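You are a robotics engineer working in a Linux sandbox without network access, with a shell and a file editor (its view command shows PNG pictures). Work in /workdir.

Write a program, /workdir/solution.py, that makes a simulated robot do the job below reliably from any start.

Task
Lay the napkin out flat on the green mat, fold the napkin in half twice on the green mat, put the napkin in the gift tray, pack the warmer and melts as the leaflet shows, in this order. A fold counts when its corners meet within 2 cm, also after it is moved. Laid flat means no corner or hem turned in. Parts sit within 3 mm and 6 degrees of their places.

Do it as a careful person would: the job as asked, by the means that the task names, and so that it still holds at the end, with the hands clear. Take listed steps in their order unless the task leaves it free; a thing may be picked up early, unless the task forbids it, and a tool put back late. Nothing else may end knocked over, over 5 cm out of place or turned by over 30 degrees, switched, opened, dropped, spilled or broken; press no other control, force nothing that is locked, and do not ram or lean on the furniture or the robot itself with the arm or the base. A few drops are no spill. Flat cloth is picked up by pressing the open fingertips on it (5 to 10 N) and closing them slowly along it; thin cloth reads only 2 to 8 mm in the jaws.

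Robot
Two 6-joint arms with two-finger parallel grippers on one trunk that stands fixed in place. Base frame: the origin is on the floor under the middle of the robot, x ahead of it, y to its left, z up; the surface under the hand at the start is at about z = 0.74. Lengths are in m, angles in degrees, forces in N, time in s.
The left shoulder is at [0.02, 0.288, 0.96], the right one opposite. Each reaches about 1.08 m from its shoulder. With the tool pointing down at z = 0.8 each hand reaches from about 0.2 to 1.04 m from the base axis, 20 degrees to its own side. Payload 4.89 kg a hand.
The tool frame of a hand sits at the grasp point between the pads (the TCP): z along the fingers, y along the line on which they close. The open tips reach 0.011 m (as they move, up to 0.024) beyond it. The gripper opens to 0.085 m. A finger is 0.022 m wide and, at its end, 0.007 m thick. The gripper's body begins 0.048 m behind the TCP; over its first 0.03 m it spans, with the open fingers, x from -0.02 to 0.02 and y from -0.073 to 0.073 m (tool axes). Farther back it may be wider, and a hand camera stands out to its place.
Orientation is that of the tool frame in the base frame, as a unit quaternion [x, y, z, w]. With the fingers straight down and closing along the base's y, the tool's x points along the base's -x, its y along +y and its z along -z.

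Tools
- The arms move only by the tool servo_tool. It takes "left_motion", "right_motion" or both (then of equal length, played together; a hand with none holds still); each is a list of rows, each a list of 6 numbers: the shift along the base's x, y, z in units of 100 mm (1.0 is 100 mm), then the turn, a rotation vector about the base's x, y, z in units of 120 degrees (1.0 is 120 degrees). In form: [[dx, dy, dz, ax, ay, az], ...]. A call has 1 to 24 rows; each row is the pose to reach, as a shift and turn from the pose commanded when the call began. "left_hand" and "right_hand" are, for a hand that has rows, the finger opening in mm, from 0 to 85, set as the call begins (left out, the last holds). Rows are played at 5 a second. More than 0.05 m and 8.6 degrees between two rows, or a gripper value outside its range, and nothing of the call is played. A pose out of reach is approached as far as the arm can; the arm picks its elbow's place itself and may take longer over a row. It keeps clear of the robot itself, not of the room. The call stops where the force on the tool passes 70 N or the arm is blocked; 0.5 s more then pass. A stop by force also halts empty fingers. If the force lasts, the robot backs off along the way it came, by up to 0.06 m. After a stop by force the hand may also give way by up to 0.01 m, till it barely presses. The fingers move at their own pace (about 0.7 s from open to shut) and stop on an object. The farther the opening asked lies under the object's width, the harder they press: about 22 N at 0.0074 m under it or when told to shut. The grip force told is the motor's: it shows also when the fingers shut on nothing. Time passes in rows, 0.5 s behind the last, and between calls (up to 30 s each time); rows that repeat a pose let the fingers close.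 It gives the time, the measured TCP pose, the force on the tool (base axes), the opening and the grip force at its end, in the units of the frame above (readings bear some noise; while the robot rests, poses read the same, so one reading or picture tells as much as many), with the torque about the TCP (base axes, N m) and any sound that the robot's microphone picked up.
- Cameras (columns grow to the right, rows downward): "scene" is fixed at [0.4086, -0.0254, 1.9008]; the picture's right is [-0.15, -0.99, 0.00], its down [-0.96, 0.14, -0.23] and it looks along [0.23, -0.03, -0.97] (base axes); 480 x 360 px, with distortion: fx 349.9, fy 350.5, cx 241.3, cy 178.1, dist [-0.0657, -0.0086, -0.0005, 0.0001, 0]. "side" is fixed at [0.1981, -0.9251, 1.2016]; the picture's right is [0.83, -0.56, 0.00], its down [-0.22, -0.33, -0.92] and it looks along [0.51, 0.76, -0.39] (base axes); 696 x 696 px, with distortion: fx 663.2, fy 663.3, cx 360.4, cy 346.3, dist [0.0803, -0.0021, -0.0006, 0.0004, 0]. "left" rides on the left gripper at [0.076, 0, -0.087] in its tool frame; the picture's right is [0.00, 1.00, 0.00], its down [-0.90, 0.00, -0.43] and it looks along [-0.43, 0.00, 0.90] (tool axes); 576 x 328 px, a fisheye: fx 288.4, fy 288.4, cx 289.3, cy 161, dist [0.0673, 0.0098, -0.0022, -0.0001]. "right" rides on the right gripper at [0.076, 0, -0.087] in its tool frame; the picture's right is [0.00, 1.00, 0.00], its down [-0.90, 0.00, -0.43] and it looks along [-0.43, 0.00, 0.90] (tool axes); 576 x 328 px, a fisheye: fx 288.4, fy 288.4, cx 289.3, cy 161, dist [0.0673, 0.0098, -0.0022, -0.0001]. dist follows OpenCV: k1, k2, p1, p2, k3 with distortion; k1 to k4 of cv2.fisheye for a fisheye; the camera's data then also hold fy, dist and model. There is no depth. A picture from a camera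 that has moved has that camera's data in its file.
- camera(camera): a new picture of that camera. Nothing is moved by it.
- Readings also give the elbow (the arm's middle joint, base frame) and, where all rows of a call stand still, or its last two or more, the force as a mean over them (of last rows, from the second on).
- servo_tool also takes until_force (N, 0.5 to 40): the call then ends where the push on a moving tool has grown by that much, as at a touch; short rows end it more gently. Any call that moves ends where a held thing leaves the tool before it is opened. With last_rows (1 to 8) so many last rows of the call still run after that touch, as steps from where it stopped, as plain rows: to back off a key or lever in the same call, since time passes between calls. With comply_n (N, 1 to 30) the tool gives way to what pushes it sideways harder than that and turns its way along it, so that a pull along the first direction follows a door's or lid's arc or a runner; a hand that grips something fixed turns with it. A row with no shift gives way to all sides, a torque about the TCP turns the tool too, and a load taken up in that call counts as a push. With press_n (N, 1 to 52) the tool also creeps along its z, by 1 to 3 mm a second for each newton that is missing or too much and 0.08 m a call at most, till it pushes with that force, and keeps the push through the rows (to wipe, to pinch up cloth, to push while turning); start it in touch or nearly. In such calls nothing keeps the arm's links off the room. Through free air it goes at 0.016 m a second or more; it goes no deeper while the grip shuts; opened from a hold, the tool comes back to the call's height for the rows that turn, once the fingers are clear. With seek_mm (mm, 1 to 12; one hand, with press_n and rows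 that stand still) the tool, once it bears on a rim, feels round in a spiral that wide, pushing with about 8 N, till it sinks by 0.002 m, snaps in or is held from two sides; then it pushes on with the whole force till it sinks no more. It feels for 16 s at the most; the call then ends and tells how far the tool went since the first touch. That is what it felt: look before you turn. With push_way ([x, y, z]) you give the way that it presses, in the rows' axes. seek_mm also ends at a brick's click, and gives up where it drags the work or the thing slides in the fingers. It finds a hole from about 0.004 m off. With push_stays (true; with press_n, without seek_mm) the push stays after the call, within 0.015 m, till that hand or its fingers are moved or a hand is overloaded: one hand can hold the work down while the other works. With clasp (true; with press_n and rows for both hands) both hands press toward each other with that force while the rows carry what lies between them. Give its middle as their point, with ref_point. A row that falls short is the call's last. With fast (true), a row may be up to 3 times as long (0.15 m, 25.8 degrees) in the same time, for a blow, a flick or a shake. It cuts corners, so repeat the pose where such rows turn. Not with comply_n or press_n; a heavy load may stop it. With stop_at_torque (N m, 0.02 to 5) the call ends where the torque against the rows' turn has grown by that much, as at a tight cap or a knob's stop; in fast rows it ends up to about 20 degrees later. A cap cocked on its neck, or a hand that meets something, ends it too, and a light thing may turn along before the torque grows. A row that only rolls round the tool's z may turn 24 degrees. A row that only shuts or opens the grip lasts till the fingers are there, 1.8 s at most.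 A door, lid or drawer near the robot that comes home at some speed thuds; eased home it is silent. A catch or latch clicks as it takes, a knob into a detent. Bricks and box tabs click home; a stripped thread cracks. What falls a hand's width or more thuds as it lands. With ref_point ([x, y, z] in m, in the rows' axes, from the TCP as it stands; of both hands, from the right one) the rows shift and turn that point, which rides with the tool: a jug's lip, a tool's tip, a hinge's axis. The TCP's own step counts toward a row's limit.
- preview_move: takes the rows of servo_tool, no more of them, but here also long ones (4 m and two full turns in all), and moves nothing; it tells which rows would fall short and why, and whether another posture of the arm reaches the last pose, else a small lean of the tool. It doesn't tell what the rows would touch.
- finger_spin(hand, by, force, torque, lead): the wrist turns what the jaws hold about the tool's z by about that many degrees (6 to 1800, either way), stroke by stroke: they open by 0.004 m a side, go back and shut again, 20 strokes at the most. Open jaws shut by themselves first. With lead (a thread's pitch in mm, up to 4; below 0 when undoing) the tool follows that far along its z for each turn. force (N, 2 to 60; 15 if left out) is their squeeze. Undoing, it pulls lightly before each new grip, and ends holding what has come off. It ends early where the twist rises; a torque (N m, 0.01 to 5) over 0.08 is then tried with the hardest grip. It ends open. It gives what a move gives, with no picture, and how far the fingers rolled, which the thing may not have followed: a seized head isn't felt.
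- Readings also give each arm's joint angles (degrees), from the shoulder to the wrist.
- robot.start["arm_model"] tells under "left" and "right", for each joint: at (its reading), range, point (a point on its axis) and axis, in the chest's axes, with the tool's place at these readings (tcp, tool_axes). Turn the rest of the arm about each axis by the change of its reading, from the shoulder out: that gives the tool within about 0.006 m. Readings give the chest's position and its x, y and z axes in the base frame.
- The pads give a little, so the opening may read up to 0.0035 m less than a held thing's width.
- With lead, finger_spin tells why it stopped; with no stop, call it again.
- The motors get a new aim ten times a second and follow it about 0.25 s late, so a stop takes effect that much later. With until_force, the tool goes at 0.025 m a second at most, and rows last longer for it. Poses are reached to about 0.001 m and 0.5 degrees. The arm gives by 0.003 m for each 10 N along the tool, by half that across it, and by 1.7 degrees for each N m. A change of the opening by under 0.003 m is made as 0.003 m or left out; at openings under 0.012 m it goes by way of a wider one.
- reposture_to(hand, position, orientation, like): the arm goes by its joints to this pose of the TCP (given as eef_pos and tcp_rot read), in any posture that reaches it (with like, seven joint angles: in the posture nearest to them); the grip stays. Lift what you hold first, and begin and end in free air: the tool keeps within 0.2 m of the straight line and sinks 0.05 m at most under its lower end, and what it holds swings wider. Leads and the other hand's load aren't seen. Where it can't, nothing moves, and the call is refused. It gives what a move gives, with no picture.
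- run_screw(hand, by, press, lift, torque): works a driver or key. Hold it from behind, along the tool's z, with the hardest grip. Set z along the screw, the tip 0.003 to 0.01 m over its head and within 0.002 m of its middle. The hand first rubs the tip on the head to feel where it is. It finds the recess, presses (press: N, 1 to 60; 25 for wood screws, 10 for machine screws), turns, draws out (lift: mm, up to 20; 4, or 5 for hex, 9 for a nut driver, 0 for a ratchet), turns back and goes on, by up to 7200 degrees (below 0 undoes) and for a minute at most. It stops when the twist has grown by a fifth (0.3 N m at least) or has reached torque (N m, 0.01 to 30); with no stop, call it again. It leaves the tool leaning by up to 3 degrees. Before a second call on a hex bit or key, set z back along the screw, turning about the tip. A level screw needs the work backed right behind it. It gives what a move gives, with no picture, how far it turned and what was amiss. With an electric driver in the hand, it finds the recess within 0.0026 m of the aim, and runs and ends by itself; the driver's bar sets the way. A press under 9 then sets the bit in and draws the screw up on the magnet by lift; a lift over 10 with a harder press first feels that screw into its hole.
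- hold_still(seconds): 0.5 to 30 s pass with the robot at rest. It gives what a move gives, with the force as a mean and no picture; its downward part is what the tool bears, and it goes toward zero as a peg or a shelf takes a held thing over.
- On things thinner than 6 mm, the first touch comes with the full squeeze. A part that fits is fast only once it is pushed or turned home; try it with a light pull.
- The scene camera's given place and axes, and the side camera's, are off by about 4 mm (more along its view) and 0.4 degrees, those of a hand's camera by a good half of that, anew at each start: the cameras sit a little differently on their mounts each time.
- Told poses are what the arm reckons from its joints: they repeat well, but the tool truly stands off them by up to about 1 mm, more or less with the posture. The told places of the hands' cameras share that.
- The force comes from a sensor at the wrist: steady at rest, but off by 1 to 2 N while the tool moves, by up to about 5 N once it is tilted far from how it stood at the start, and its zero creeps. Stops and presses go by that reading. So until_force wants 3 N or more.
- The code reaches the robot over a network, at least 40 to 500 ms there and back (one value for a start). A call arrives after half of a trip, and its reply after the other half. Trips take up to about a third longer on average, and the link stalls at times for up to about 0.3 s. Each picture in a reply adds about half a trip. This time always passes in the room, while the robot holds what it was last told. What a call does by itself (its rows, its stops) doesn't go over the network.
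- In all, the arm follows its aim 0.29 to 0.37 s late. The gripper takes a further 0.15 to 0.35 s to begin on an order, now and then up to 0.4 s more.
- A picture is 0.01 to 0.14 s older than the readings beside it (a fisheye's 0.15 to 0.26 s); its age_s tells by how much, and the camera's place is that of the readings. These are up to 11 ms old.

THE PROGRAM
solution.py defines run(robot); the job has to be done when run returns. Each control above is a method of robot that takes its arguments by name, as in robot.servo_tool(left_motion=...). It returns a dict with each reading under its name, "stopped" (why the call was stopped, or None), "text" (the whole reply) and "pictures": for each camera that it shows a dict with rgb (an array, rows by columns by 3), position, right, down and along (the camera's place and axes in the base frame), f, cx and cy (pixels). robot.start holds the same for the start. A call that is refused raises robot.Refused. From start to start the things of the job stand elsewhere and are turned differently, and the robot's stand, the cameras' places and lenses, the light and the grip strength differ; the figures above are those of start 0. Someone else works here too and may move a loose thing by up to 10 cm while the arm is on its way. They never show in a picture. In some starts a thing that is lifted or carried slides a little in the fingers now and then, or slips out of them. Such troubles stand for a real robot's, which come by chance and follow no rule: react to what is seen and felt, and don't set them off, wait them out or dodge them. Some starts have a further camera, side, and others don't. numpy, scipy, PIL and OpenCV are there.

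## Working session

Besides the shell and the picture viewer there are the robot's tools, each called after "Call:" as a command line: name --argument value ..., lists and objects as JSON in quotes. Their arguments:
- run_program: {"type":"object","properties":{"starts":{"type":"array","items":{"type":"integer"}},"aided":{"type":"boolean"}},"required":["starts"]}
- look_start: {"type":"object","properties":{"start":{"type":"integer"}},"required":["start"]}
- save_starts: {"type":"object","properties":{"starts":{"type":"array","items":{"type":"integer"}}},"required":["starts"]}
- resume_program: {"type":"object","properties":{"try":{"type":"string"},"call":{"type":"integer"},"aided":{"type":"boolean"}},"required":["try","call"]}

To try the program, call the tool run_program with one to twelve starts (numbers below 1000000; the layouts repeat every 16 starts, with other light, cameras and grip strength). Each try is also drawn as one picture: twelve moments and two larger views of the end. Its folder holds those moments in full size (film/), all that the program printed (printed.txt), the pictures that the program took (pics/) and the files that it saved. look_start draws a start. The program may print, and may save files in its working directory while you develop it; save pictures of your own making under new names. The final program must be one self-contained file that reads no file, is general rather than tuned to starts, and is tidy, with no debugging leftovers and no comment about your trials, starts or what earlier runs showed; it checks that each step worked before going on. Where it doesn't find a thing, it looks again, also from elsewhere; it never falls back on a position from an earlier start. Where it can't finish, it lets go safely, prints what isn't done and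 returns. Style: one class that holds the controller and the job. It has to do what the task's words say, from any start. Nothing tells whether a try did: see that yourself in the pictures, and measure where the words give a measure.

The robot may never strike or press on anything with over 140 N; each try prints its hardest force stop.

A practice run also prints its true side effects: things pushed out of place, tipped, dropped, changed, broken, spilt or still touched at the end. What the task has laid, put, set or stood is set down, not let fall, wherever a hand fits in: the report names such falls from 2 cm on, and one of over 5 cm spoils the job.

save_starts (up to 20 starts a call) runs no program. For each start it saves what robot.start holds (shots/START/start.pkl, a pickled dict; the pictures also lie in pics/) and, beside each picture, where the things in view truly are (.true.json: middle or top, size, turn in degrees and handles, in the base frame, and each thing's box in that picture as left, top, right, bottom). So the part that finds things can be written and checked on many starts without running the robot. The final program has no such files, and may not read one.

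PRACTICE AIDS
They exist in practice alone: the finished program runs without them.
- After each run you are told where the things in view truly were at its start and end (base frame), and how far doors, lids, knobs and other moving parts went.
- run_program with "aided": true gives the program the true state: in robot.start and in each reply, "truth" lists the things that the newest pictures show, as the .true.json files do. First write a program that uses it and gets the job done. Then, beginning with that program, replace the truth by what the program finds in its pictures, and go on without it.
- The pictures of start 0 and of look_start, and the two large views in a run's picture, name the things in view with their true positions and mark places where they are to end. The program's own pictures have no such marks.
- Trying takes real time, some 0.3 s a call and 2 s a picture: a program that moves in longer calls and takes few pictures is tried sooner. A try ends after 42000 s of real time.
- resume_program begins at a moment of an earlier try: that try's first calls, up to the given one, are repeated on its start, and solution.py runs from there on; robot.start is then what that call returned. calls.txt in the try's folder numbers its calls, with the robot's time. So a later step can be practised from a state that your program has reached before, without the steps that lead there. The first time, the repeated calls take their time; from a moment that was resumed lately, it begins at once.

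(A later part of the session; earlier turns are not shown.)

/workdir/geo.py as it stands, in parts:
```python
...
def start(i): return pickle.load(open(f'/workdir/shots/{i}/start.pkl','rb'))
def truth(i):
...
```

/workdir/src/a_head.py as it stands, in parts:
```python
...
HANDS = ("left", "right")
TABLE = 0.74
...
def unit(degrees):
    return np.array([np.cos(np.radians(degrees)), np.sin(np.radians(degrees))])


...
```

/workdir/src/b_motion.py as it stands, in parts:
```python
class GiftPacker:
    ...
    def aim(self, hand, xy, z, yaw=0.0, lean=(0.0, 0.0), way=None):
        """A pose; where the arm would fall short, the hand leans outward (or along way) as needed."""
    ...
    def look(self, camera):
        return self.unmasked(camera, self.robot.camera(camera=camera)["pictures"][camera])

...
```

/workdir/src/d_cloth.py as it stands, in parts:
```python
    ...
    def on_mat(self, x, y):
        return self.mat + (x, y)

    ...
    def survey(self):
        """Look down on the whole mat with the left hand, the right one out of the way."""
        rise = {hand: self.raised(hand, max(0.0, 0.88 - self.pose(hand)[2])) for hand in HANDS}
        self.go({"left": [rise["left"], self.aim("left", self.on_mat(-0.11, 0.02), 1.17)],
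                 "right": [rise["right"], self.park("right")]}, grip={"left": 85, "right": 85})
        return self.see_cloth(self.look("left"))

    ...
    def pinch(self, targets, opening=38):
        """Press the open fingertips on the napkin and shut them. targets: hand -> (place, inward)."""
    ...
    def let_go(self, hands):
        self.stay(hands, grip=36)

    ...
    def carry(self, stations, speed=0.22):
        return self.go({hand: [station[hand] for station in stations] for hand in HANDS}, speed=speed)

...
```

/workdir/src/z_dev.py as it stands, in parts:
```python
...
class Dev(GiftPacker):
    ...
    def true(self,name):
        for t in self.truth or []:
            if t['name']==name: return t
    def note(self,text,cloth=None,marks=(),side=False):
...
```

```bash
cd /workdir; cat src/d_cloth.py src/z_dev.py src/run1.py; cat geo.py strip.py mont.py
```

```text
    # ------------------------------------------------------------------ handling the napkin

    def on_mat(self, x, y):
        return self.mat + (x, y)

    def park(self, hand):
        if hand == "left":
            return self.aim(hand, self.on_mat(-0.12, 0.27), 1.0)
        return self.aim(hand, self.on_mat(-0.17, -0.44), 1.0)

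    def survey(self):
        """Look down on the whole mat with the left hand, the right one out of the way."""
        rise = {hand: self.raised(hand, max(0.0, 0.88 - self.pose(hand)[2])) for hand in HANDS}
        self.go({"left": [rise["left"], self.aim("left", self.on_mat(-0.11, 0.02), 1.17)],
                 "right": [rise["right"], self.park("right")]}, grip={"left": 85, "right": 85})
        return self.see_cloth(self.look("left"))

    def pinch_pose(self, hand, xy, inward):
        """The hand on the napkin, jaws closing level and, as far as reach allows, across inward."""
        low, high = YAW_RANGE[hand]
        yaw = wrap(inward) if low + 30 < wrap(inward) < high - 30 else wrap(inward + 180)
        pose = np.array([*xy, TABLE + TIP, yaw, 0.0, 0.0])
        if self.reaches(hand, pose):
            return pose
        out = heading(xy - ARM_AXIS[hand])
        way = out + np.clip(wrap(yaw - out, 180), -30, 30)
        pose = self.aim(hand, xy, TABLE + TIP, way, way=way)
        slant = np.radians(norm(pose[4:]))
        pose[:2] -= (TIP * np.sin(slant) - 0.008) * unit(way)
        pose[2] = TABLE + TIP * np.cos(slant) + 0.011 * np.sin(slant)
        return pose

    def pinch(self, targets, opening=38):
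        """Press the open fingertips on the napkin and shut them. targets: hand -> (place, inward)."""
        poses = {hand: self.pinch_pose(hand, *target) for hand, target in targets.items()}
        paths = {}
        for hand, pose in poses.items():
            self.inward[hand] = targets[hand][1] - pose[3]
            paths[hand] = [pose + (0, 0, 0.08, 0, 0, 0), pose + (0, 0, 0.012, 0, 0, 0)]
        self.go(paths, grip={hand: opening for hand in poses})
        self.go(poses, speed=0.04, press_n=6)
        self.stay(poses, grip=0, press_n=6)
        return all(self.width(hand) > 0.0009 for hand in poses)

    def hold(self, hand, xy, z, toward, lean=0.0):
        """A pose for a hand that holds the napkin, turned so that the cloth leaves it along toward."""
        return self.aim(hand, xy, z, wrap(toward - self.inward[hand]), lean * unit(toward))

    def let_go(self, hands):
        self.stay(hands, grip=36)

    def trail(self):
        """Let the napkin hang from the left hand and lay it along the mat's diagonal, tail to the robot."""
        start, way = self.on_mat(-0.19, -0.18), unit(45)
        yaw = wrap(45 - self.inward["left"], 180)
        self.go({"left": [self.raised("left", 0.15), self.aim("left", start, TABLE + 0.48, yaw)]})
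        self.go({"left": [self.aim("left", start + along * way, TABLE + up, yaw)
                          for along, up in ((0.1, 0.44), (0.47, 0.09), (0.52, 0.035))]}, speed=0.22)

    def right_view(self):
        self.go({"right": [self.raised("right", max(0.0, 0.86 - self.pose("right")[2])),
                           self.aim("right", self.on_mat(-0.17, -0.12), 1.0, 30)]}, grip={"right": 85})
        return self.see_cloth(self.look("right"))

    def stretch(self, middle, z, span, left_toward=-90, right_toward=90, lean=0.0):
        return {"left": self.hold("left", middle + (0, span / 2), z, left_toward, lean),
                "right": self.hold("right", middle - (0, span / 2), z, right_toward, lean)}

    def carry(self, stations, speed=0.22):
        return self.go({hand: [station[hand] for station in stations] for hand in HANDS}, speed=speed)

    def span(self):
        return norm(self.pose("left")[:2] - self.pose("right")[:2])

    def spread(self):
        cloth = self.survey()
        fills = [self.inward_at(cloth, point)[1] for point in cloth["outline"][::4]]
        tip = cloth["outline"][::4][np.argmin(fills)]
        for attempt in range(4):
            inward = self.inward_at(cloth, tip)[0]
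            self.note("tip", cloth, [tip])
            ok = self.pinch({"left": (tip + 0.022 * unit(inward), inward)})
            self.trail()
            cloth = self.right_view()
            grip = self.pose("left")[:2]
            tip = cloth["outline"][np.argmax(norm(cloth["outline"] - grip))]
            self.note(f"trail ok={ok} L={norm(tip - grip):.3f}", cloth, [tip])
            if norm(tip - grip) > 0.375:
                break
            self.let_go(["left"])
            self.go({"right": self.park("right"), "left": self.raised("left", 0.12)})
        ring = cloth["outline"][np.abs(norm(cloth["outline"] - tip) - 0.115) < 0.002]
        axis = unit(heading(grip - tip) + 90)
        hem = ring[np.argmax(np.abs((ring - tip) @ axis))]
        inward = self.inward_at(cloth, hem, 0.03)[0]
        self.note("hem", cloth, [tip, hem])
        ok = self.pinch({"right": (hem + 0.014 * unit(inward), inward)})
        span = self.span()
        self.note(f"hem held {ok} span {span:.3f}")
        yaws = {hand: self.pose(hand)[3] for hand in HANDS}

        def station(x, up):
            return {"left": self.aim("left", self.on_mat(x, 0.03 + span / 2), TABLE + up, 90),
                    "right": self.aim("right", self.on_mat(x, 0.03 - span / 2), TABLE + up, 60)}
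        self.carry([{hand: self.raised(hand, 0.2) for hand in HANDS}, station(-0.2, 0.34)])
        self.stay(HANDS, 3)
        self.note("stretched", side=True)
        self.carry([station(-0.15, 0.30), station(0.11, 0.05)])
        self.let_go(["right"])
        cloth = self.right_view()
        grip = self.pose("left")[:2]
        ring = cloth["outline"][norm(cloth["outline"] - grip) < 0.33]
        corner = ring[np.argmin(ring[:, 0])]
        inward = self.inward_at(cloth, corner)[0]
        self.note(f"corner d={norm(corner - grip):.3f}", cloth, [corner])
        ok = self.pinch({"right": (corner + 0.022 * unit(inward), inward)})
        span = min(self.span(), 0.275)
        self.note(f"corner held {ok} span {span:.3f}")
        self.carry([{hand: self.raised(hand, 0.2) for hand in HANDS},
                    self.stretch(self.on_mat(0.12, -0.02), TABLE + 0.35, span, -70, 70)])
        self.stay(HANDS, 3)
        self.note("stretched", side=True)
        self.carry([self.stretch(self.on_mat(0.08, -0.02), TABLE + 0.31, span, -60, 60),
                    self.stretch(self.on_mat(-0.14, -0.02), TABLE + 0.07, span, -45, 45, 15),
                    self.stretch(self.on_mat(-0.175, -0.02), TABLE + 0.03, span, -45, 45, 20)])
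        self.let_go(HANDS)
        cloth = self.survey()
        self.note("laid", cloth)


import time, json, os
class Dev(GiftPacker):
    def __init__(self, robot):
        super().__init__(robot); self.t0=time.time(); self.k=0; self.truth=robot.start.get('truth'); self.logf=open('log.txt','w')
    def w(self,*a): print(f"[{time.time()-self.t0:.0f}s c{self.now['clock']}]",*a,file=self.logf,flush=True)
    def call(self,name,**a):
        r=super().call(name,**a); n=self.now
        self.w('  ',name,{k:(len(v) if k.endswith('motion') else v) for k,v in a.items()},'STOP '+str(r) if r else '',*[f"|{h[0]} {np.round(self.pose(h),4).tolist()[:3]}{np.round(self.pose(h)[3:]).tolist()} F{n[h+'_ft_force']} w{n[h+'_width']} g{n[h+'_grasp_force']}" for h in HANDS if h+'_motion' in a])
        known=('clock','left','right','chest')
        for line in n['text'].split('\n'):
            if not line.startswith(known): self.w('      TEXT',line[:300])
        return r
    def look(self,camera):
        r=self.robot.camera(camera=camera); self.truth=r.get('truth') or self.truth
        self.w('   look',camera); self.pic=self.unmasked(camera,r['pictures'][camera])
        with open('truth.txt','a') as f: print(json.dumps({'cam':camera,'pos':list(self.pic['position']),'truth':r.get('truth')}),file=f)
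        return self.pic
    def true(self,name):
        for t in self.truth or []:
            if t['name']==name: return t
    def note(self,text,cloth=None,marks=(),side=False):
        if side and 'side' in self.robot.start.get('pictures',{}): self.look('side')
        n=self.true('napkin'); self.k+=1
        self.w(f'N{self.k}',text,'' if cloth is None else f"area {cloth['area']:.4f}",'' if not n else f"TRUE open {n['lies_open']} top {n['top_z']} "+str(np.round((np.array(n['own_corners'])-[*self.mat,TABLE])*1000).astype(int).tolist()))
        if cloth is not None:
            im=cloth['rgb'].astype(np.uint8).copy(); o=cloth['xy'][0,0]
            px=lambda p:(int((p[1]-o[1])/CELL),int((p[0]-o[0])/CELL))
            for p in cloth['outline']: im[px(p)[1],px(p)[0]]=(255,255,255)
            for p in marks: cv2.circle(im,px(p),6,(0,0,255),2)
            if n:
                for p in n['own_corners']: cv2.circle(im,px(p),3,(0,255,255),1)
            im=np.ascontiguousarray(im[::-1,::-1]); cv2.putText(im,text[:44],(3,im.shape[0]-6),0,0.5,(255,255,255),1)
            cv2.imwrite(f'n{self.k:02d}.png',im[...,::-1])
def run(robot):
    c=Dev(robot)
    c.mat=c.find_mat([c.unmasked(k,robot.start['pictures'][k]) for k in ('scene','left')])
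    c.w('mat',c.mat)
    c.spread()
import numpy as np, cv2, pickle, json
def project(p, P):
    P=np.asarray(P,float); sh=P.shape[:-1]; d=P.reshape(-1,3)-p['position']
    x,y,z=d@p['right'],d@p['down'],d@p['along']
    k=p['dist']
    if p['model']=='fisheye':
        r=np.hypot(x,y); th=np.arctan2(r,z); t2=th*th
        s=th*(1+t2*(k[0]+t2*(k[1]+t2*(k[2]+t2*k[3]))))/np.maximum(r,1e-9)
        u,v=x*s,y*s
    else:
        z=np.maximum(z,1e-3)
        a,b=x/z,y/z; r2=np.minimum(a*a+b*b,2.0); s=1+r2*(k[0]+r2*(k[1]+r2*k[4]))
        u=a*s+2*k[2]*a*b+k[3]*(r2+2*a*a); v=b*s+k[2]*(r2+2*b*b)+2*k[3]*a*b
    return np.stack([u*p['f']+p['cx'],v*p['fy']+p['cy']],-1).reshape(*sh,2)
def ortho(p,x0,x1,y0,y1,z,res):
    xs=np.arange(x1,x0,-res); ys=np.arange(y1,y0,-res)
    X,Y=np.meshgrid(xs,ys,indexing='ij')
    uv=project(p,np.stack([X,Y,np.full_like(X,z)],-1)).astype(np.float32)
    return cv2.remap(p['rgb'],uv[...,0],uv[...,1],cv2.INTER_CUBIC)
def start(i): return pickle.load(open(f'/workdir/shots/{i}/start.pkl','rb'))
def truth(i):
    T={}
    import os
    for c in ('scene','side','right','left'):
        f=f'/workdir/shots/{i}/pics/000_{c}.true.json'
        if os.path.exists(f):
            for t in json.load(open(f))['things']:
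                T[t['name']+('_top' if 'top' in t else '')]=t
    return T
#!/usr/bin/env python3
# strip.py OUT scale rundir...  : one row per run of its nNN.png notes
import sys,glob,cv2,numpy as np
out,sc=sys.argv[1],float(sys.argv[2]); rows=[]
for d in sys.argv[3:]:
    ims=[]
    for f in sorted(glob.glob(d+'/n[0-9]*.png')):
        im=cv2.imread(f); im=cv2.resize(im,None,fx=sc,fy=sc,interpolation=cv2.INTER_AREA)
        cv2.putText(im,d.split('start')[-1]+':'+f.split('/')[-1][1:-4],(2,12),0,0.45,(0,255,255),1); ims.append(im)
    if not ims: continue
    h=max(i.shape[0] for i in ims); ims=[np.pad(i,((0,h-i.shape[0]),(0,0),(0,0))) for i in ims]
    n=max(1,1950//ims[0].shape[1])
    for k in range(0,len(ims),n): rows.append(np.hstack(ims[k:k+n]))
w=max(r.shape[1] for r in rows)
cv2.imwrite(out,np.vstack([np.pad(r,((0,2),(0,w-r.shape[1]),(0,0))) for r in rows]))
#!/usr/bin/env python3
import sys
from PIL import Image, ImageDraw
def mont(files,out,cols=2,scale=1.0):
    ims=[Image.open(f).convert('RGB') for f in files]
    w=int(max(i.size[0] for i in ims)*scale); h=int(max(i.size[1] for i in ims)*scale)
    W=Image.new('RGB',(w*min(cols,len(ims)),h*((len(ims)+cols-1)//cols)))
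    for k,(f,i) in enumerate(zip(files,ims)):
        i=i.resize((int(i.size[0]*scale),int(i.size[1]*scale)),Image.LANCZOS)
        ImageDraw.Draw(i).text((3,3),'/'.join(f.replace('/pics','').split('/')[-2:])[:-4],fill=(255,255,0),stroke_width=1,stroke_fill=(0,0,0))
        W.paste(i,((k%cols)*w,(k//cols)*h))
    W.save(out)
if __name__=='__main__':
    mont(sys.argv[4:],sys.argv[1],int(sys.argv[2]),float(sys.argv[3]))
```

```bash
cd /workdir; ls runs runs/002 runs/002/pics; python3 mont.py v/m.png 2 1.3 start0/pics/000_scene.png start0/pics/000_side.png start0/pics/000_right.png runs/002/pics/003_right.png; python3 -c "
import geo,json
T=geo.truth(0)
for k,v in T.items(): print(k,json.dumps(v)[:420])
"
```

```text
runs:
002_start0
003_start0
003_start1
003_start10
003_start14
003_start3
003_start8
004_start0
004_start1
004_start11
004_start12
004_start15
004_start2
004_start3
004_start4
004_start5
004_start6
004_start7
004_start9
napkin {"name": "napkin", "centre": [0.656, 0.025, 0.761], "corners": [[0.571, 0.098, 0.744], [0.633, -0.07, 0.757], [0.782, -0.001, 0.741], [0.638, 0.116, 0.756]], "top_z": 0.798, "own_corners": [[0.571, 0.098, 0.744], [0.616, -0.027, 0.741], [0.626, 0.018, 0.798], [0.782, -0.001, 0.741]], "lies_open": 0.22, "box": [148, 114, 277, 238]}
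green mat_top {"name": "green mat", "top": [0.698, 0.098, 0.74], "size": [0.44, 0.44], "yaw": -90.0}
gift tray_top {"name": "gift tray", "top": [0.585, -0.257, 0.758], "size": [0.208, 0.208], "yaw": -90.0}
beeswax tealight {"name": "beeswax tealight", "centre": [0.576, -0.491, 0.764], "size": [0.038, 0.038, 0.024], "yaw": 82.0, "tilt": 0, "foot_top_z": [0.752, 0.776], "box": [-47, 123, -28, 146]}
melt warmer {"name": "melt warmer", "centre": [0.647, -0.421, 0.781], "size": [0.058, 0.058, 0.058], "yaw": 72.0, "tilt": 0, "foot_top_z": [0.752, 0.81], "box": [-35, 152, 7, 197]}
warmer dish {"name": "warmer dish", "centre": [0.765, -0.538, 0.762], "size": [0.058, 0.058, 0.021], "yaw": 105.0, "tilt": 0, "foot_top_z": [0.752, 0.773], "box": [-28, 203, -5, 231]}
pink wax melt {"name": "pink wax melt", "centre": [0.69, -0.522, 0.762], "size": [0.03, 0.03, 0.021], "yaw": -168.0, "tilt": 0, "foot_top_z": [0.752, 0.773], "box": [-33, 180, -21, 195]}
green wax melt {"name": "green wax melt", "centre": [0.548, -0.424, 0.762], "size": [0.03, 0.03, 0.021], "yaw": -122.0, "tilt": 0, "foot_top_z": [0.752, 0.773], "box": [-34, 108, -15, 129]}
orange wax melt {"name": "orange wax melt", "centre": [0.72, -0.461, 0.762], "size": [0.03, 0.03, 0.021], "yaw": 161.0, "tilt": 0, "foot_top_z": [0.752, 0.773], "box": [-12, 191, 5, 210]}
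purple wax melt {"name": "purple wax melt", "centre": [0.635, -0.543, 0.762], "size": [0.03, 0.03, 0.021], "yaw": 88.0, "tilt": 0, "foot_top_z": [0.752, 0.773], "box": [-48, 154, -33, 171]}
red wax melt {"name": "red wax melt", "centre": [0.494, -0.531, 0.762], "size": [0.03, 0.03, 0.021], "yaw": -80.0, "tilt": 0, "foot_top_z": [0.752, 0.773], "box": [-67, 85, -51, 106]}
gift board {"name": "gift board", "centre": [0.636, -0.372, 0.746], "size": [0.48, 0.335, 0.012], "yaw": -90.0, "tilt": 0, "foot_top_z": [0.74, 0.752], "box": [-67, 41, 145, 246]}
gift tray {"name": "gift tray", "centre": [0.632, -0.257, 0.765], "size": [0.222, 0.317, 0.026], "yaw": -90.0, "tilt": 0, "foot_top_z": [0.752, 0.778], "box": [-29, 46, 134, 250]}ls: cannot access 'runs/002': No such file or directory
ls: cannot access 'runs/002/pics': No such file or directory
Traceback (most recent call last):
  File "/workdir/mont.py", line 14, in <module>
    mont(sys.argv[4:],sys.argv[1],int(sys.argv[2]),float(sys.argv[3]))
    ~~~~^^^^^^^^^^^^^^^^^^^^^^^^^^^^^^^^^^^^^^^^^^^^^^^^^^^^^^^^^^^^^^
  File "/workdir/mont.py", line 5, in mont
    ims=[Image.open(f).convert('RGB') for f in files]
         ~~~~~~~~~~^^^
FileNotFoundError: [Errno 2] No such file or directory: 'runs/002/pics/003_right.png'
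```

View /workdir/v/m.png

```text
The path /workdir/v/m.png does not exist. Please provide a valid path.
```

```bash
cd /workdir; ls runs/002_start0 runs/002_start0/pics; python3 mont.py v/m.png 2 1.3 start0/pics/000_scene.png start0/pics/000_side.png start0/pics/000_right.png runs/002_start0/pics/003_right.png
```

```text
runs/002_start0:
calls.txt
film
film.png
p_1_left.pkl
p_2_right.pkl
p_3_left.pkl
p_4_side.pkl
p_5_left.pkl
p_6_scene.pkl
pics
printed.txt
solution.py

runs/002_start0/pics:
000_left.json
000_left.png
000_right.json
000_right.png
000_scene.json
000_scene.png
000_side.json
000_side.png
002_left.json
002_left.png
003_right.json
003_right.png
009_left.json
009_left.png
012_side.json
012_side.png
013_left.json
013_left.png
014_scene.json
014_scene.png
```

View /workdir/v/m.png

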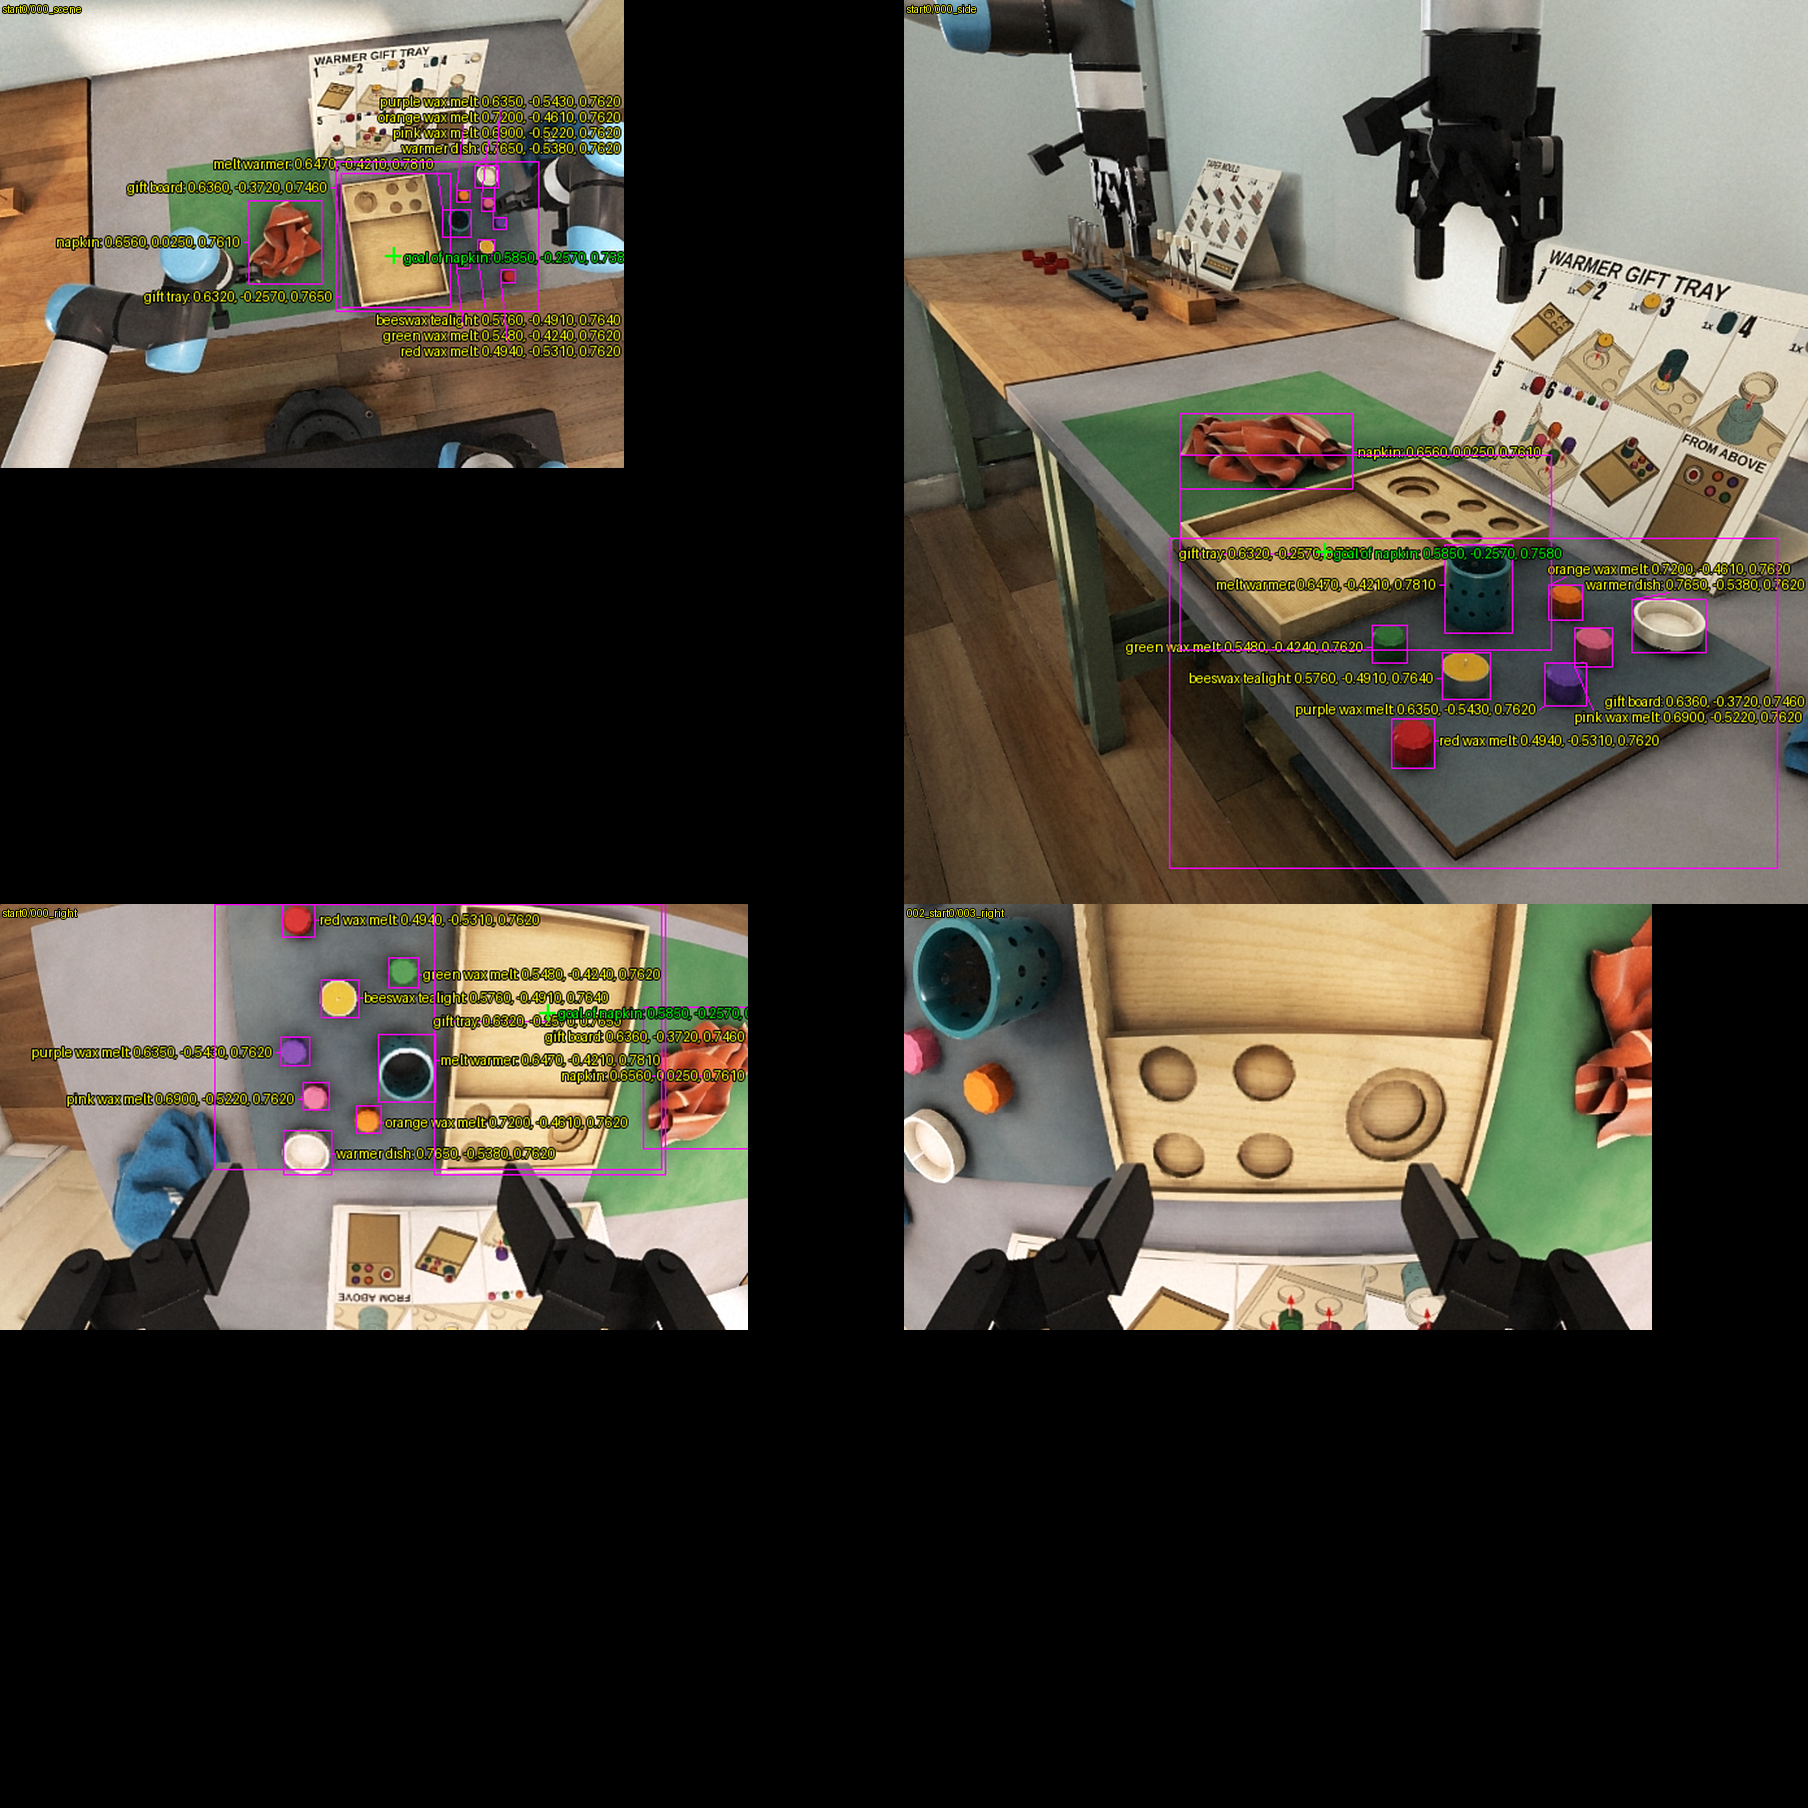

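```bash
cd /workdir; python3 strip.py v/s.png 0.55 runs/004_start{0,1,2,5,11,3,4}; python3 -c "
from PIL import Image; print(Image.open('/workdir/v/s.png').size)"
```

```text
(1824, 2676)
```

View /workdir/v/s.png

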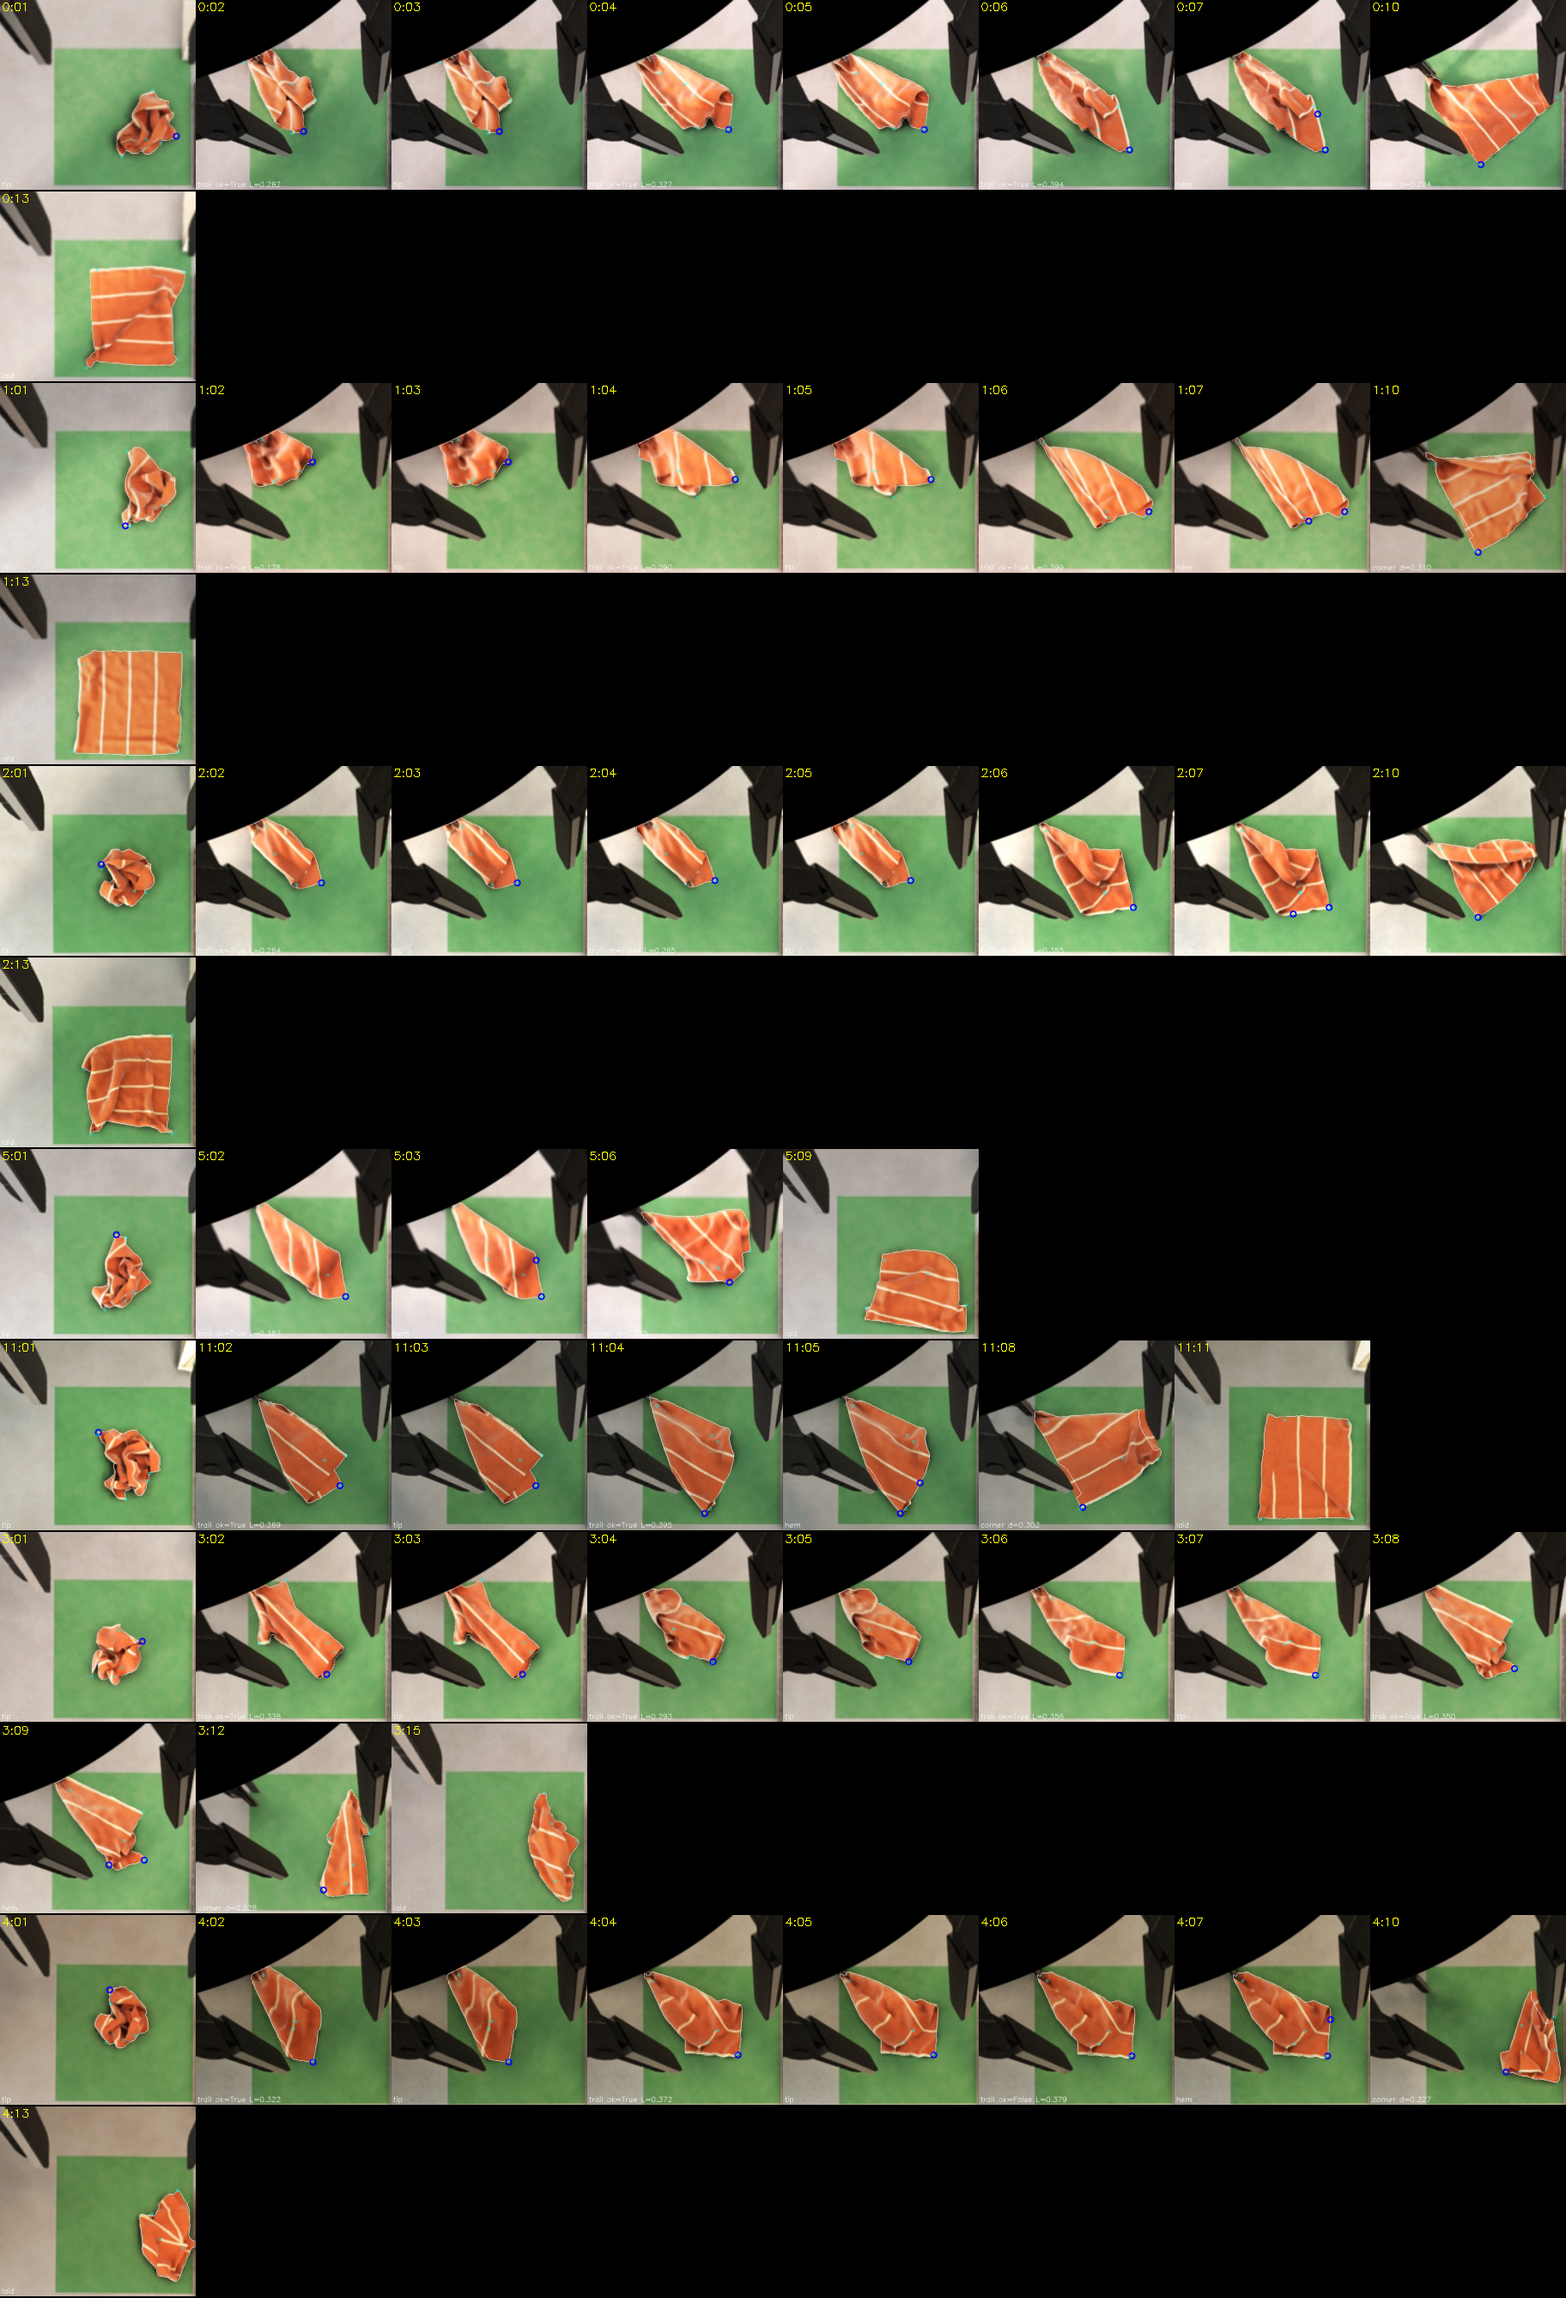

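```bash
cd /workdir; tail -n 12 runs/004_start1/calls.txt | cut -c1-200; tail -n 3 runs/004_start11/calls.txt | cut -c1-200; tail -n 22 runs/004_start1/log.txt | cut -c1-330; head -n 2 runs/004_start1/log.txt runs/004_start11/log.txt | cut -c1-100
```

```text
37 86.0 s camera
38 88.6 s servo_tool
39 89.8 s servo_tool
40 95.5 s servo_tool
41 99.0 s servo_tool
42 102.4 s servo_tool
43 103.7 s servo_tool
44 103.8 s camera
45 107.1 s servo_tool
46 108.7 s servo_tool
47 111.4 s servo_tool
48 111.5 s camera
38 98.5 s servo_tool
39 101.8 s servo_tool
40 102.2 s camera
[1357s c78.7]    servo_tool {'left_motion': 3, 'right_motion': 3}  |l [0.5942, 0.336, 1.0793][90.0, -0.0, 0.0] F[0.3, -0.4, -0.3] w0.0086 g25.0 |r [0.5934, 0.02, 1.0762][60.0, 0.0, -0.0] F[-0.1, 0.0, -0.3] w0.0023 g5.9
[1362s c78.7]    look side
[1362s c78.7] N9 stretched  TRUE open 0.16 top 1.071 [[-200, -125, 312], [-184, -146, 123], [-216, 77, 25], [-197, 184, 331]]
[1438s c81.8]    servo_tool {'left_motion': 11, 'right_motion': 11}  |l [0.9041, 0.3364, 0.7905][90.0, 0.0, -0.0] F[0.2, -0.2, -0.3] w0.0082 g25.1 |r [0.9036, 0.0187, 0.7901][60.0, 11.0, 5.0] F[-0.1, 0.1, 0.2] w0.0023 g6.1
[1463s c83.4]    servo_tool {'right_motion': 1, 'right_hand': 36.0}  |r [0.9035, 0.0187, 0.7906][60.0, 11.0, 5.0] F[-0.1, -0.5, 0.1] w0.0363 g0.0
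[1501s c85.9]    servo_tool {'right_motion': 9, 'right_hand': 85.0}  |r [0.6245, 0.0287, 0.9999][30.0, 0.0, -0.0] F[0.2, -0.2, -0.3] w0.085 g0.1
[1505s c85.9]    look right
[1505s c85.9] N10 corner d=0.310 area 0.0693 TRUE open 0.59 top 0.781 [[120, -120, 13], [10, -163, 4], [-162, 56, 1], [113, 185, 41]]
[1540s c88.6]    servo_tool {'right_motion': 8, 'right_hand': 38.0}  |r [0.6484, 0.1939, 0.7746][-11.0, 0.0, 0.0] F[0.0, 0.2, 0.4] w0.0378 g0.1
[1557s c89.8]    servo_tool {'press_n': 6, 'right_motion': 2}  |r [0.649, 0.1939, 0.7635][-11.0, 0.0, 0.0] F[-1.3, 0.1, 8.9] w0.0382 g1.2
[1639s c95.5]    servo_tool {'press_n': 6, 'right_motion': 1, 'right_hand': 0.0}  |r [0.6492, 0.1939, 0.7651][-11.0, 0.0, 0.0] F[1.4, -0.6, 5.6] w0.0023 g4.2
[1639s c95.5] N11 corner held True span 0.275  TRUE open 0.59 top 0.781 [[120, -120, 13], [10, -163, 4], [-162, 56, 1], [113, 185, 41]]
[1692s c99.0]    servo_tool {'left_motion': 13, 'right_motion': 13}  |l [0.9084, 0.3088, 1.0286][28.0, 4.0, -1.0] F[0.4, -0.3, -0.7] w0.0016 g8.5 |r [0.7512, 0.1143, 1.0096][20.0, 9.0, 4.0] F[-0.1, 0.0, -0.2] w0.0023 g4.8
[1746s c102.4]    servo_tool {'left_motion': 13, 'right_motion': 13}  |l [0.9145, 0.2653, 1.0897][-70.0, 10.0, -2.0] F[0.4, -0.3, 0.2] w0.0016 g8.6 |r [0.9136, -0.01, 1.0865][70.0, 23.0, 11.0] F[0.0, 0.4, 0.3] w0.0023 g4.8
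[1766s c103.7]    servo_tool {'left_motion': 3, 'right_motion': 3}  |l [0.9144, 0.2653, 1.0899][-70.0, 10.0, -2.0] F[0.3, -0.4, 0.1] w0.0016 g8.6 |r [0.9136, -0.01, 1.0866][70.0, 23.0, 11.0] F[0.1, 0.1, 0.6] w0.0023 g4.5
[1769s c103.7]    look side
[1769s c103.7] N12 stretched  TRUE open 0.11 top 1.086 [[112, 117, 22], [182, -169, 39], [121, -172, 323], [121, 119, 346]]
[1796s c107.1]    servo_tool {'left_motion': 12, 'right_motion': 12}  |l [0.6193, 0.2663, 0.7709][-45.0, 14.0, -14.0] F[1.3, -0.3, 1.2] w0.0016 g8.7 |r [0.6186, -0.0099, 0.77][45.0, 14.0, 14.0] F[0.1, 0.0, 1.2] w0.0023 g3.9
[1809s c108.7]    servo_tool {'left_motion': 1, 'left_hand': 36.0, 'right_motion': 1, 'right_hand': 36.0}  |l [0.6184, 0.2661, 0.7708][-45.0, 14.0, -14.0] F[1.0, -0.3, -0.1] w0.0355 g0.1 |r [0.6187, -0.01, 0.7699][45.0, 14.0, 14.0] F[0.6, -0.3, 1.2] w0.0363 g0.1
[1822s c111.4]    servo_tool {'left_motion': 10, 'left_hand': 85.0, 'right_motion': 10, 'right_hand': 85.0}  |l [0.6844, 0.1676, 1.1688][-0.0, 0.0, 0.0] F[0.0, -0.1, 0.0] w0.085 g0.1 |r [0.6239, -0.2915, 0.9998][0.0, 0.0, 0.0] F[0.0, 0.5, -0.1] w0.085 g0.1
[1824s c111.4]    look left
[1824s c111.4] N13 laid area 0.1059 TRUE open 0.92 top 0.762 [[86, 124, 1], [126, -181, 3], [-194, -172, 1], [-190, 160, 6]]
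==> runs/004_start1/log.txt <==
[0s c0.0] mat [0.794 0.148]
[5s c2.0]    servo_tool {'left_motion': 6, 'left_hand': 85.0, 'right_motion': 6, 'right_hand': 85.0}

==> runs/004_start11/log.txt <==
[0s c0.0] mat [0.742 0.148]
[5s c1.9]    servo_tool {'left_motion': 5, 'left_hand': 85.0, 'right_motion': 5, 'right_hand': 85.0}
```

```bash
cd /workdir; cat > src/run2.py <<'EOF'

def run(robot):
    c=Dev(robot)
    c.mat=np.array([0.794,0.148]) if robot.start['clock']>110 else np.array([0.742,0.148])
    def corners():
        P=np.array(c.true('napkin')['own_corners'])[:,:2]; m=P.mean(0)
        return {k:P[np.argmax((P-m)@d)] for k,d in dict(nl=(-1,1),nr=(-1,-1),fl=(1,1),fr=(1,-1)).items()}
    def shots(): 
        c.look('left'); c.look('right')
    cloth=c.survey(); c.note('begin',cloth); K=corners()
    ok=c.pinch({'left':(K['nl']+0.025*unit(-45),-45),'right':(K['nr']+0.025*unit(45),45)})
    shots()
    span=c.span(); c.note(f'held {ok} {span:.3f}')
    def st(x,up,yaw,lean=0.0,span=span):
        return {'left':c.aim('left',c.on_mat(x,-0.02+span/2),TABLE+up,-yaw,(lean,0)),'right':c.aim('right',c.on_mat(x,-0.02-span/2),TABLE+up,yaw,(lean,0))}
    c.carry([st(-0.17,0.12,45),st(-0.2,0.36,70),st(-0.33,0.36,90),st(-0.33,0.27,90)])
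    shots(); c.note('hang',side=True)
    c.carry([st(-0.15,0.25,100),st(0.08,0.07,120),st(0.125,0.03,130)])
    shots(); c.note('down',side=True)
    c.let_go(HANDS)
    shots()
    cloth=c.survey(); c.note('laid',cloth)
EOF
sed -i 's/^NAPKIN = .*/NAPKIN = 0.33/' src/a_head.py
cat src/a_head.py src/b_motion.py src/c_cloth_vision.py src/d_cloth.py src/z_dev.py src/run2.py > solution.py
```

```text
(no output)
```

Call:
resume_program --try "004_start1" --call 48 --aided true

```text
start 1: the program ran to its end; ended at 138 s after 18 calls; force stops 0; side effects: none; picture: runs/005_start1/film.png
truly, at the start (base frame, m): napkin middle [0.806, 0.08, 0.762], its own corners [[0.712, 0.128, 0.741], [0.775, 0.023, 0.741], [0.767, 0.044, 0.778], [0.95, 0.137, 0.741]], 23% lying open; green mat top [0.798, 0.148, 0.74], turned -90.0 degrees; gift tray top [0.685, -0.207, 0.758], turned -90.0 degrees; beeswax tealight middle [0.638, -0.377, 0.764], turned -90.0 degrees; melt warmer middle [0.819, -0.397, 0.781], turned -90.0 degrees; warmer dish middle [0.833, -0.477, 0.762], turned -19.0 degrees; pink wax melt middle [0.881, -0.359, 0.762], turned -55.0 degrees; green wax melt middle [0.729, -0.372, 0.762], turned -90.0 degrees; orange wax melt middle [0.659, -0.512, 0.762], turned -90.0 degrees; purple wax melt middle [0.691, -0.423, 0.762], turned -19.0 degrees; red wax melt middle [0.569, -0.381, 0.762], turned 104.0 degrees; gift tray middle [0.732, -0.207, 0.765], turned -90.0 degrees; gift board middle [0.736, -0.322, 0.746], turned -90.0 degrees; gift leaflet middle [1.047, -0.301, 0.873], turned -86.0 degrees
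truly, at the end (base frame, m): napkin middle [0.792, 0.12, 0.743], its own corners [[0.638, 0.289, 0.748], [0.635, -0.044, 0.741], [0.918, -0.045, 0.742], [0.89, 0.276, 0.751]], 83% lying open; green mat top [0.798, 0.148, 0.74], turned -90.0 degrees; gift tray top [0.685, -0.207, 0.758], turned -90.0 degrees; beeswax tealight middle [0.638, -0.377, 0.764], turned -90.0 degrees; melt warmer middle [0.819, -0.397, 0.781], turned -90.0 degrees; warmer dish middle [0.833, -0.477, 0.762], turned -19.0 degrees; pink wax melt middle [0.881, -0.359, 0.762], turned -55.0 degrees; green wax melt middle [0.729, -0.372, 0.762], turned -90.0 degrees; orange wax melt middle [0.659, -0.512, 0.762], turned -90.0 degrees; purple wax melt middle [0.691, -0.423, 0.762], turned -19.0 degrees; red wax melt middle [0.569, -0.381, 0.762], turned 104.0 degrees; gift board middle [0.736, -0.322, 0.746], turned -90.0 degrees; gift tray middle [0.732, -0.207, 0.765], turned -90.0 degrees
```

```bash
ls /workdir/runs
```

```text
002_start0
003_start0
003_start1
003_start10
003_start14
003_start3
003_start8
004_start0
004_start1
004_start11
004_start12
004_start15
004_start2
004_start3
004_start4
004_start5
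004_start6
004_start7
004_start9
005_start1
```

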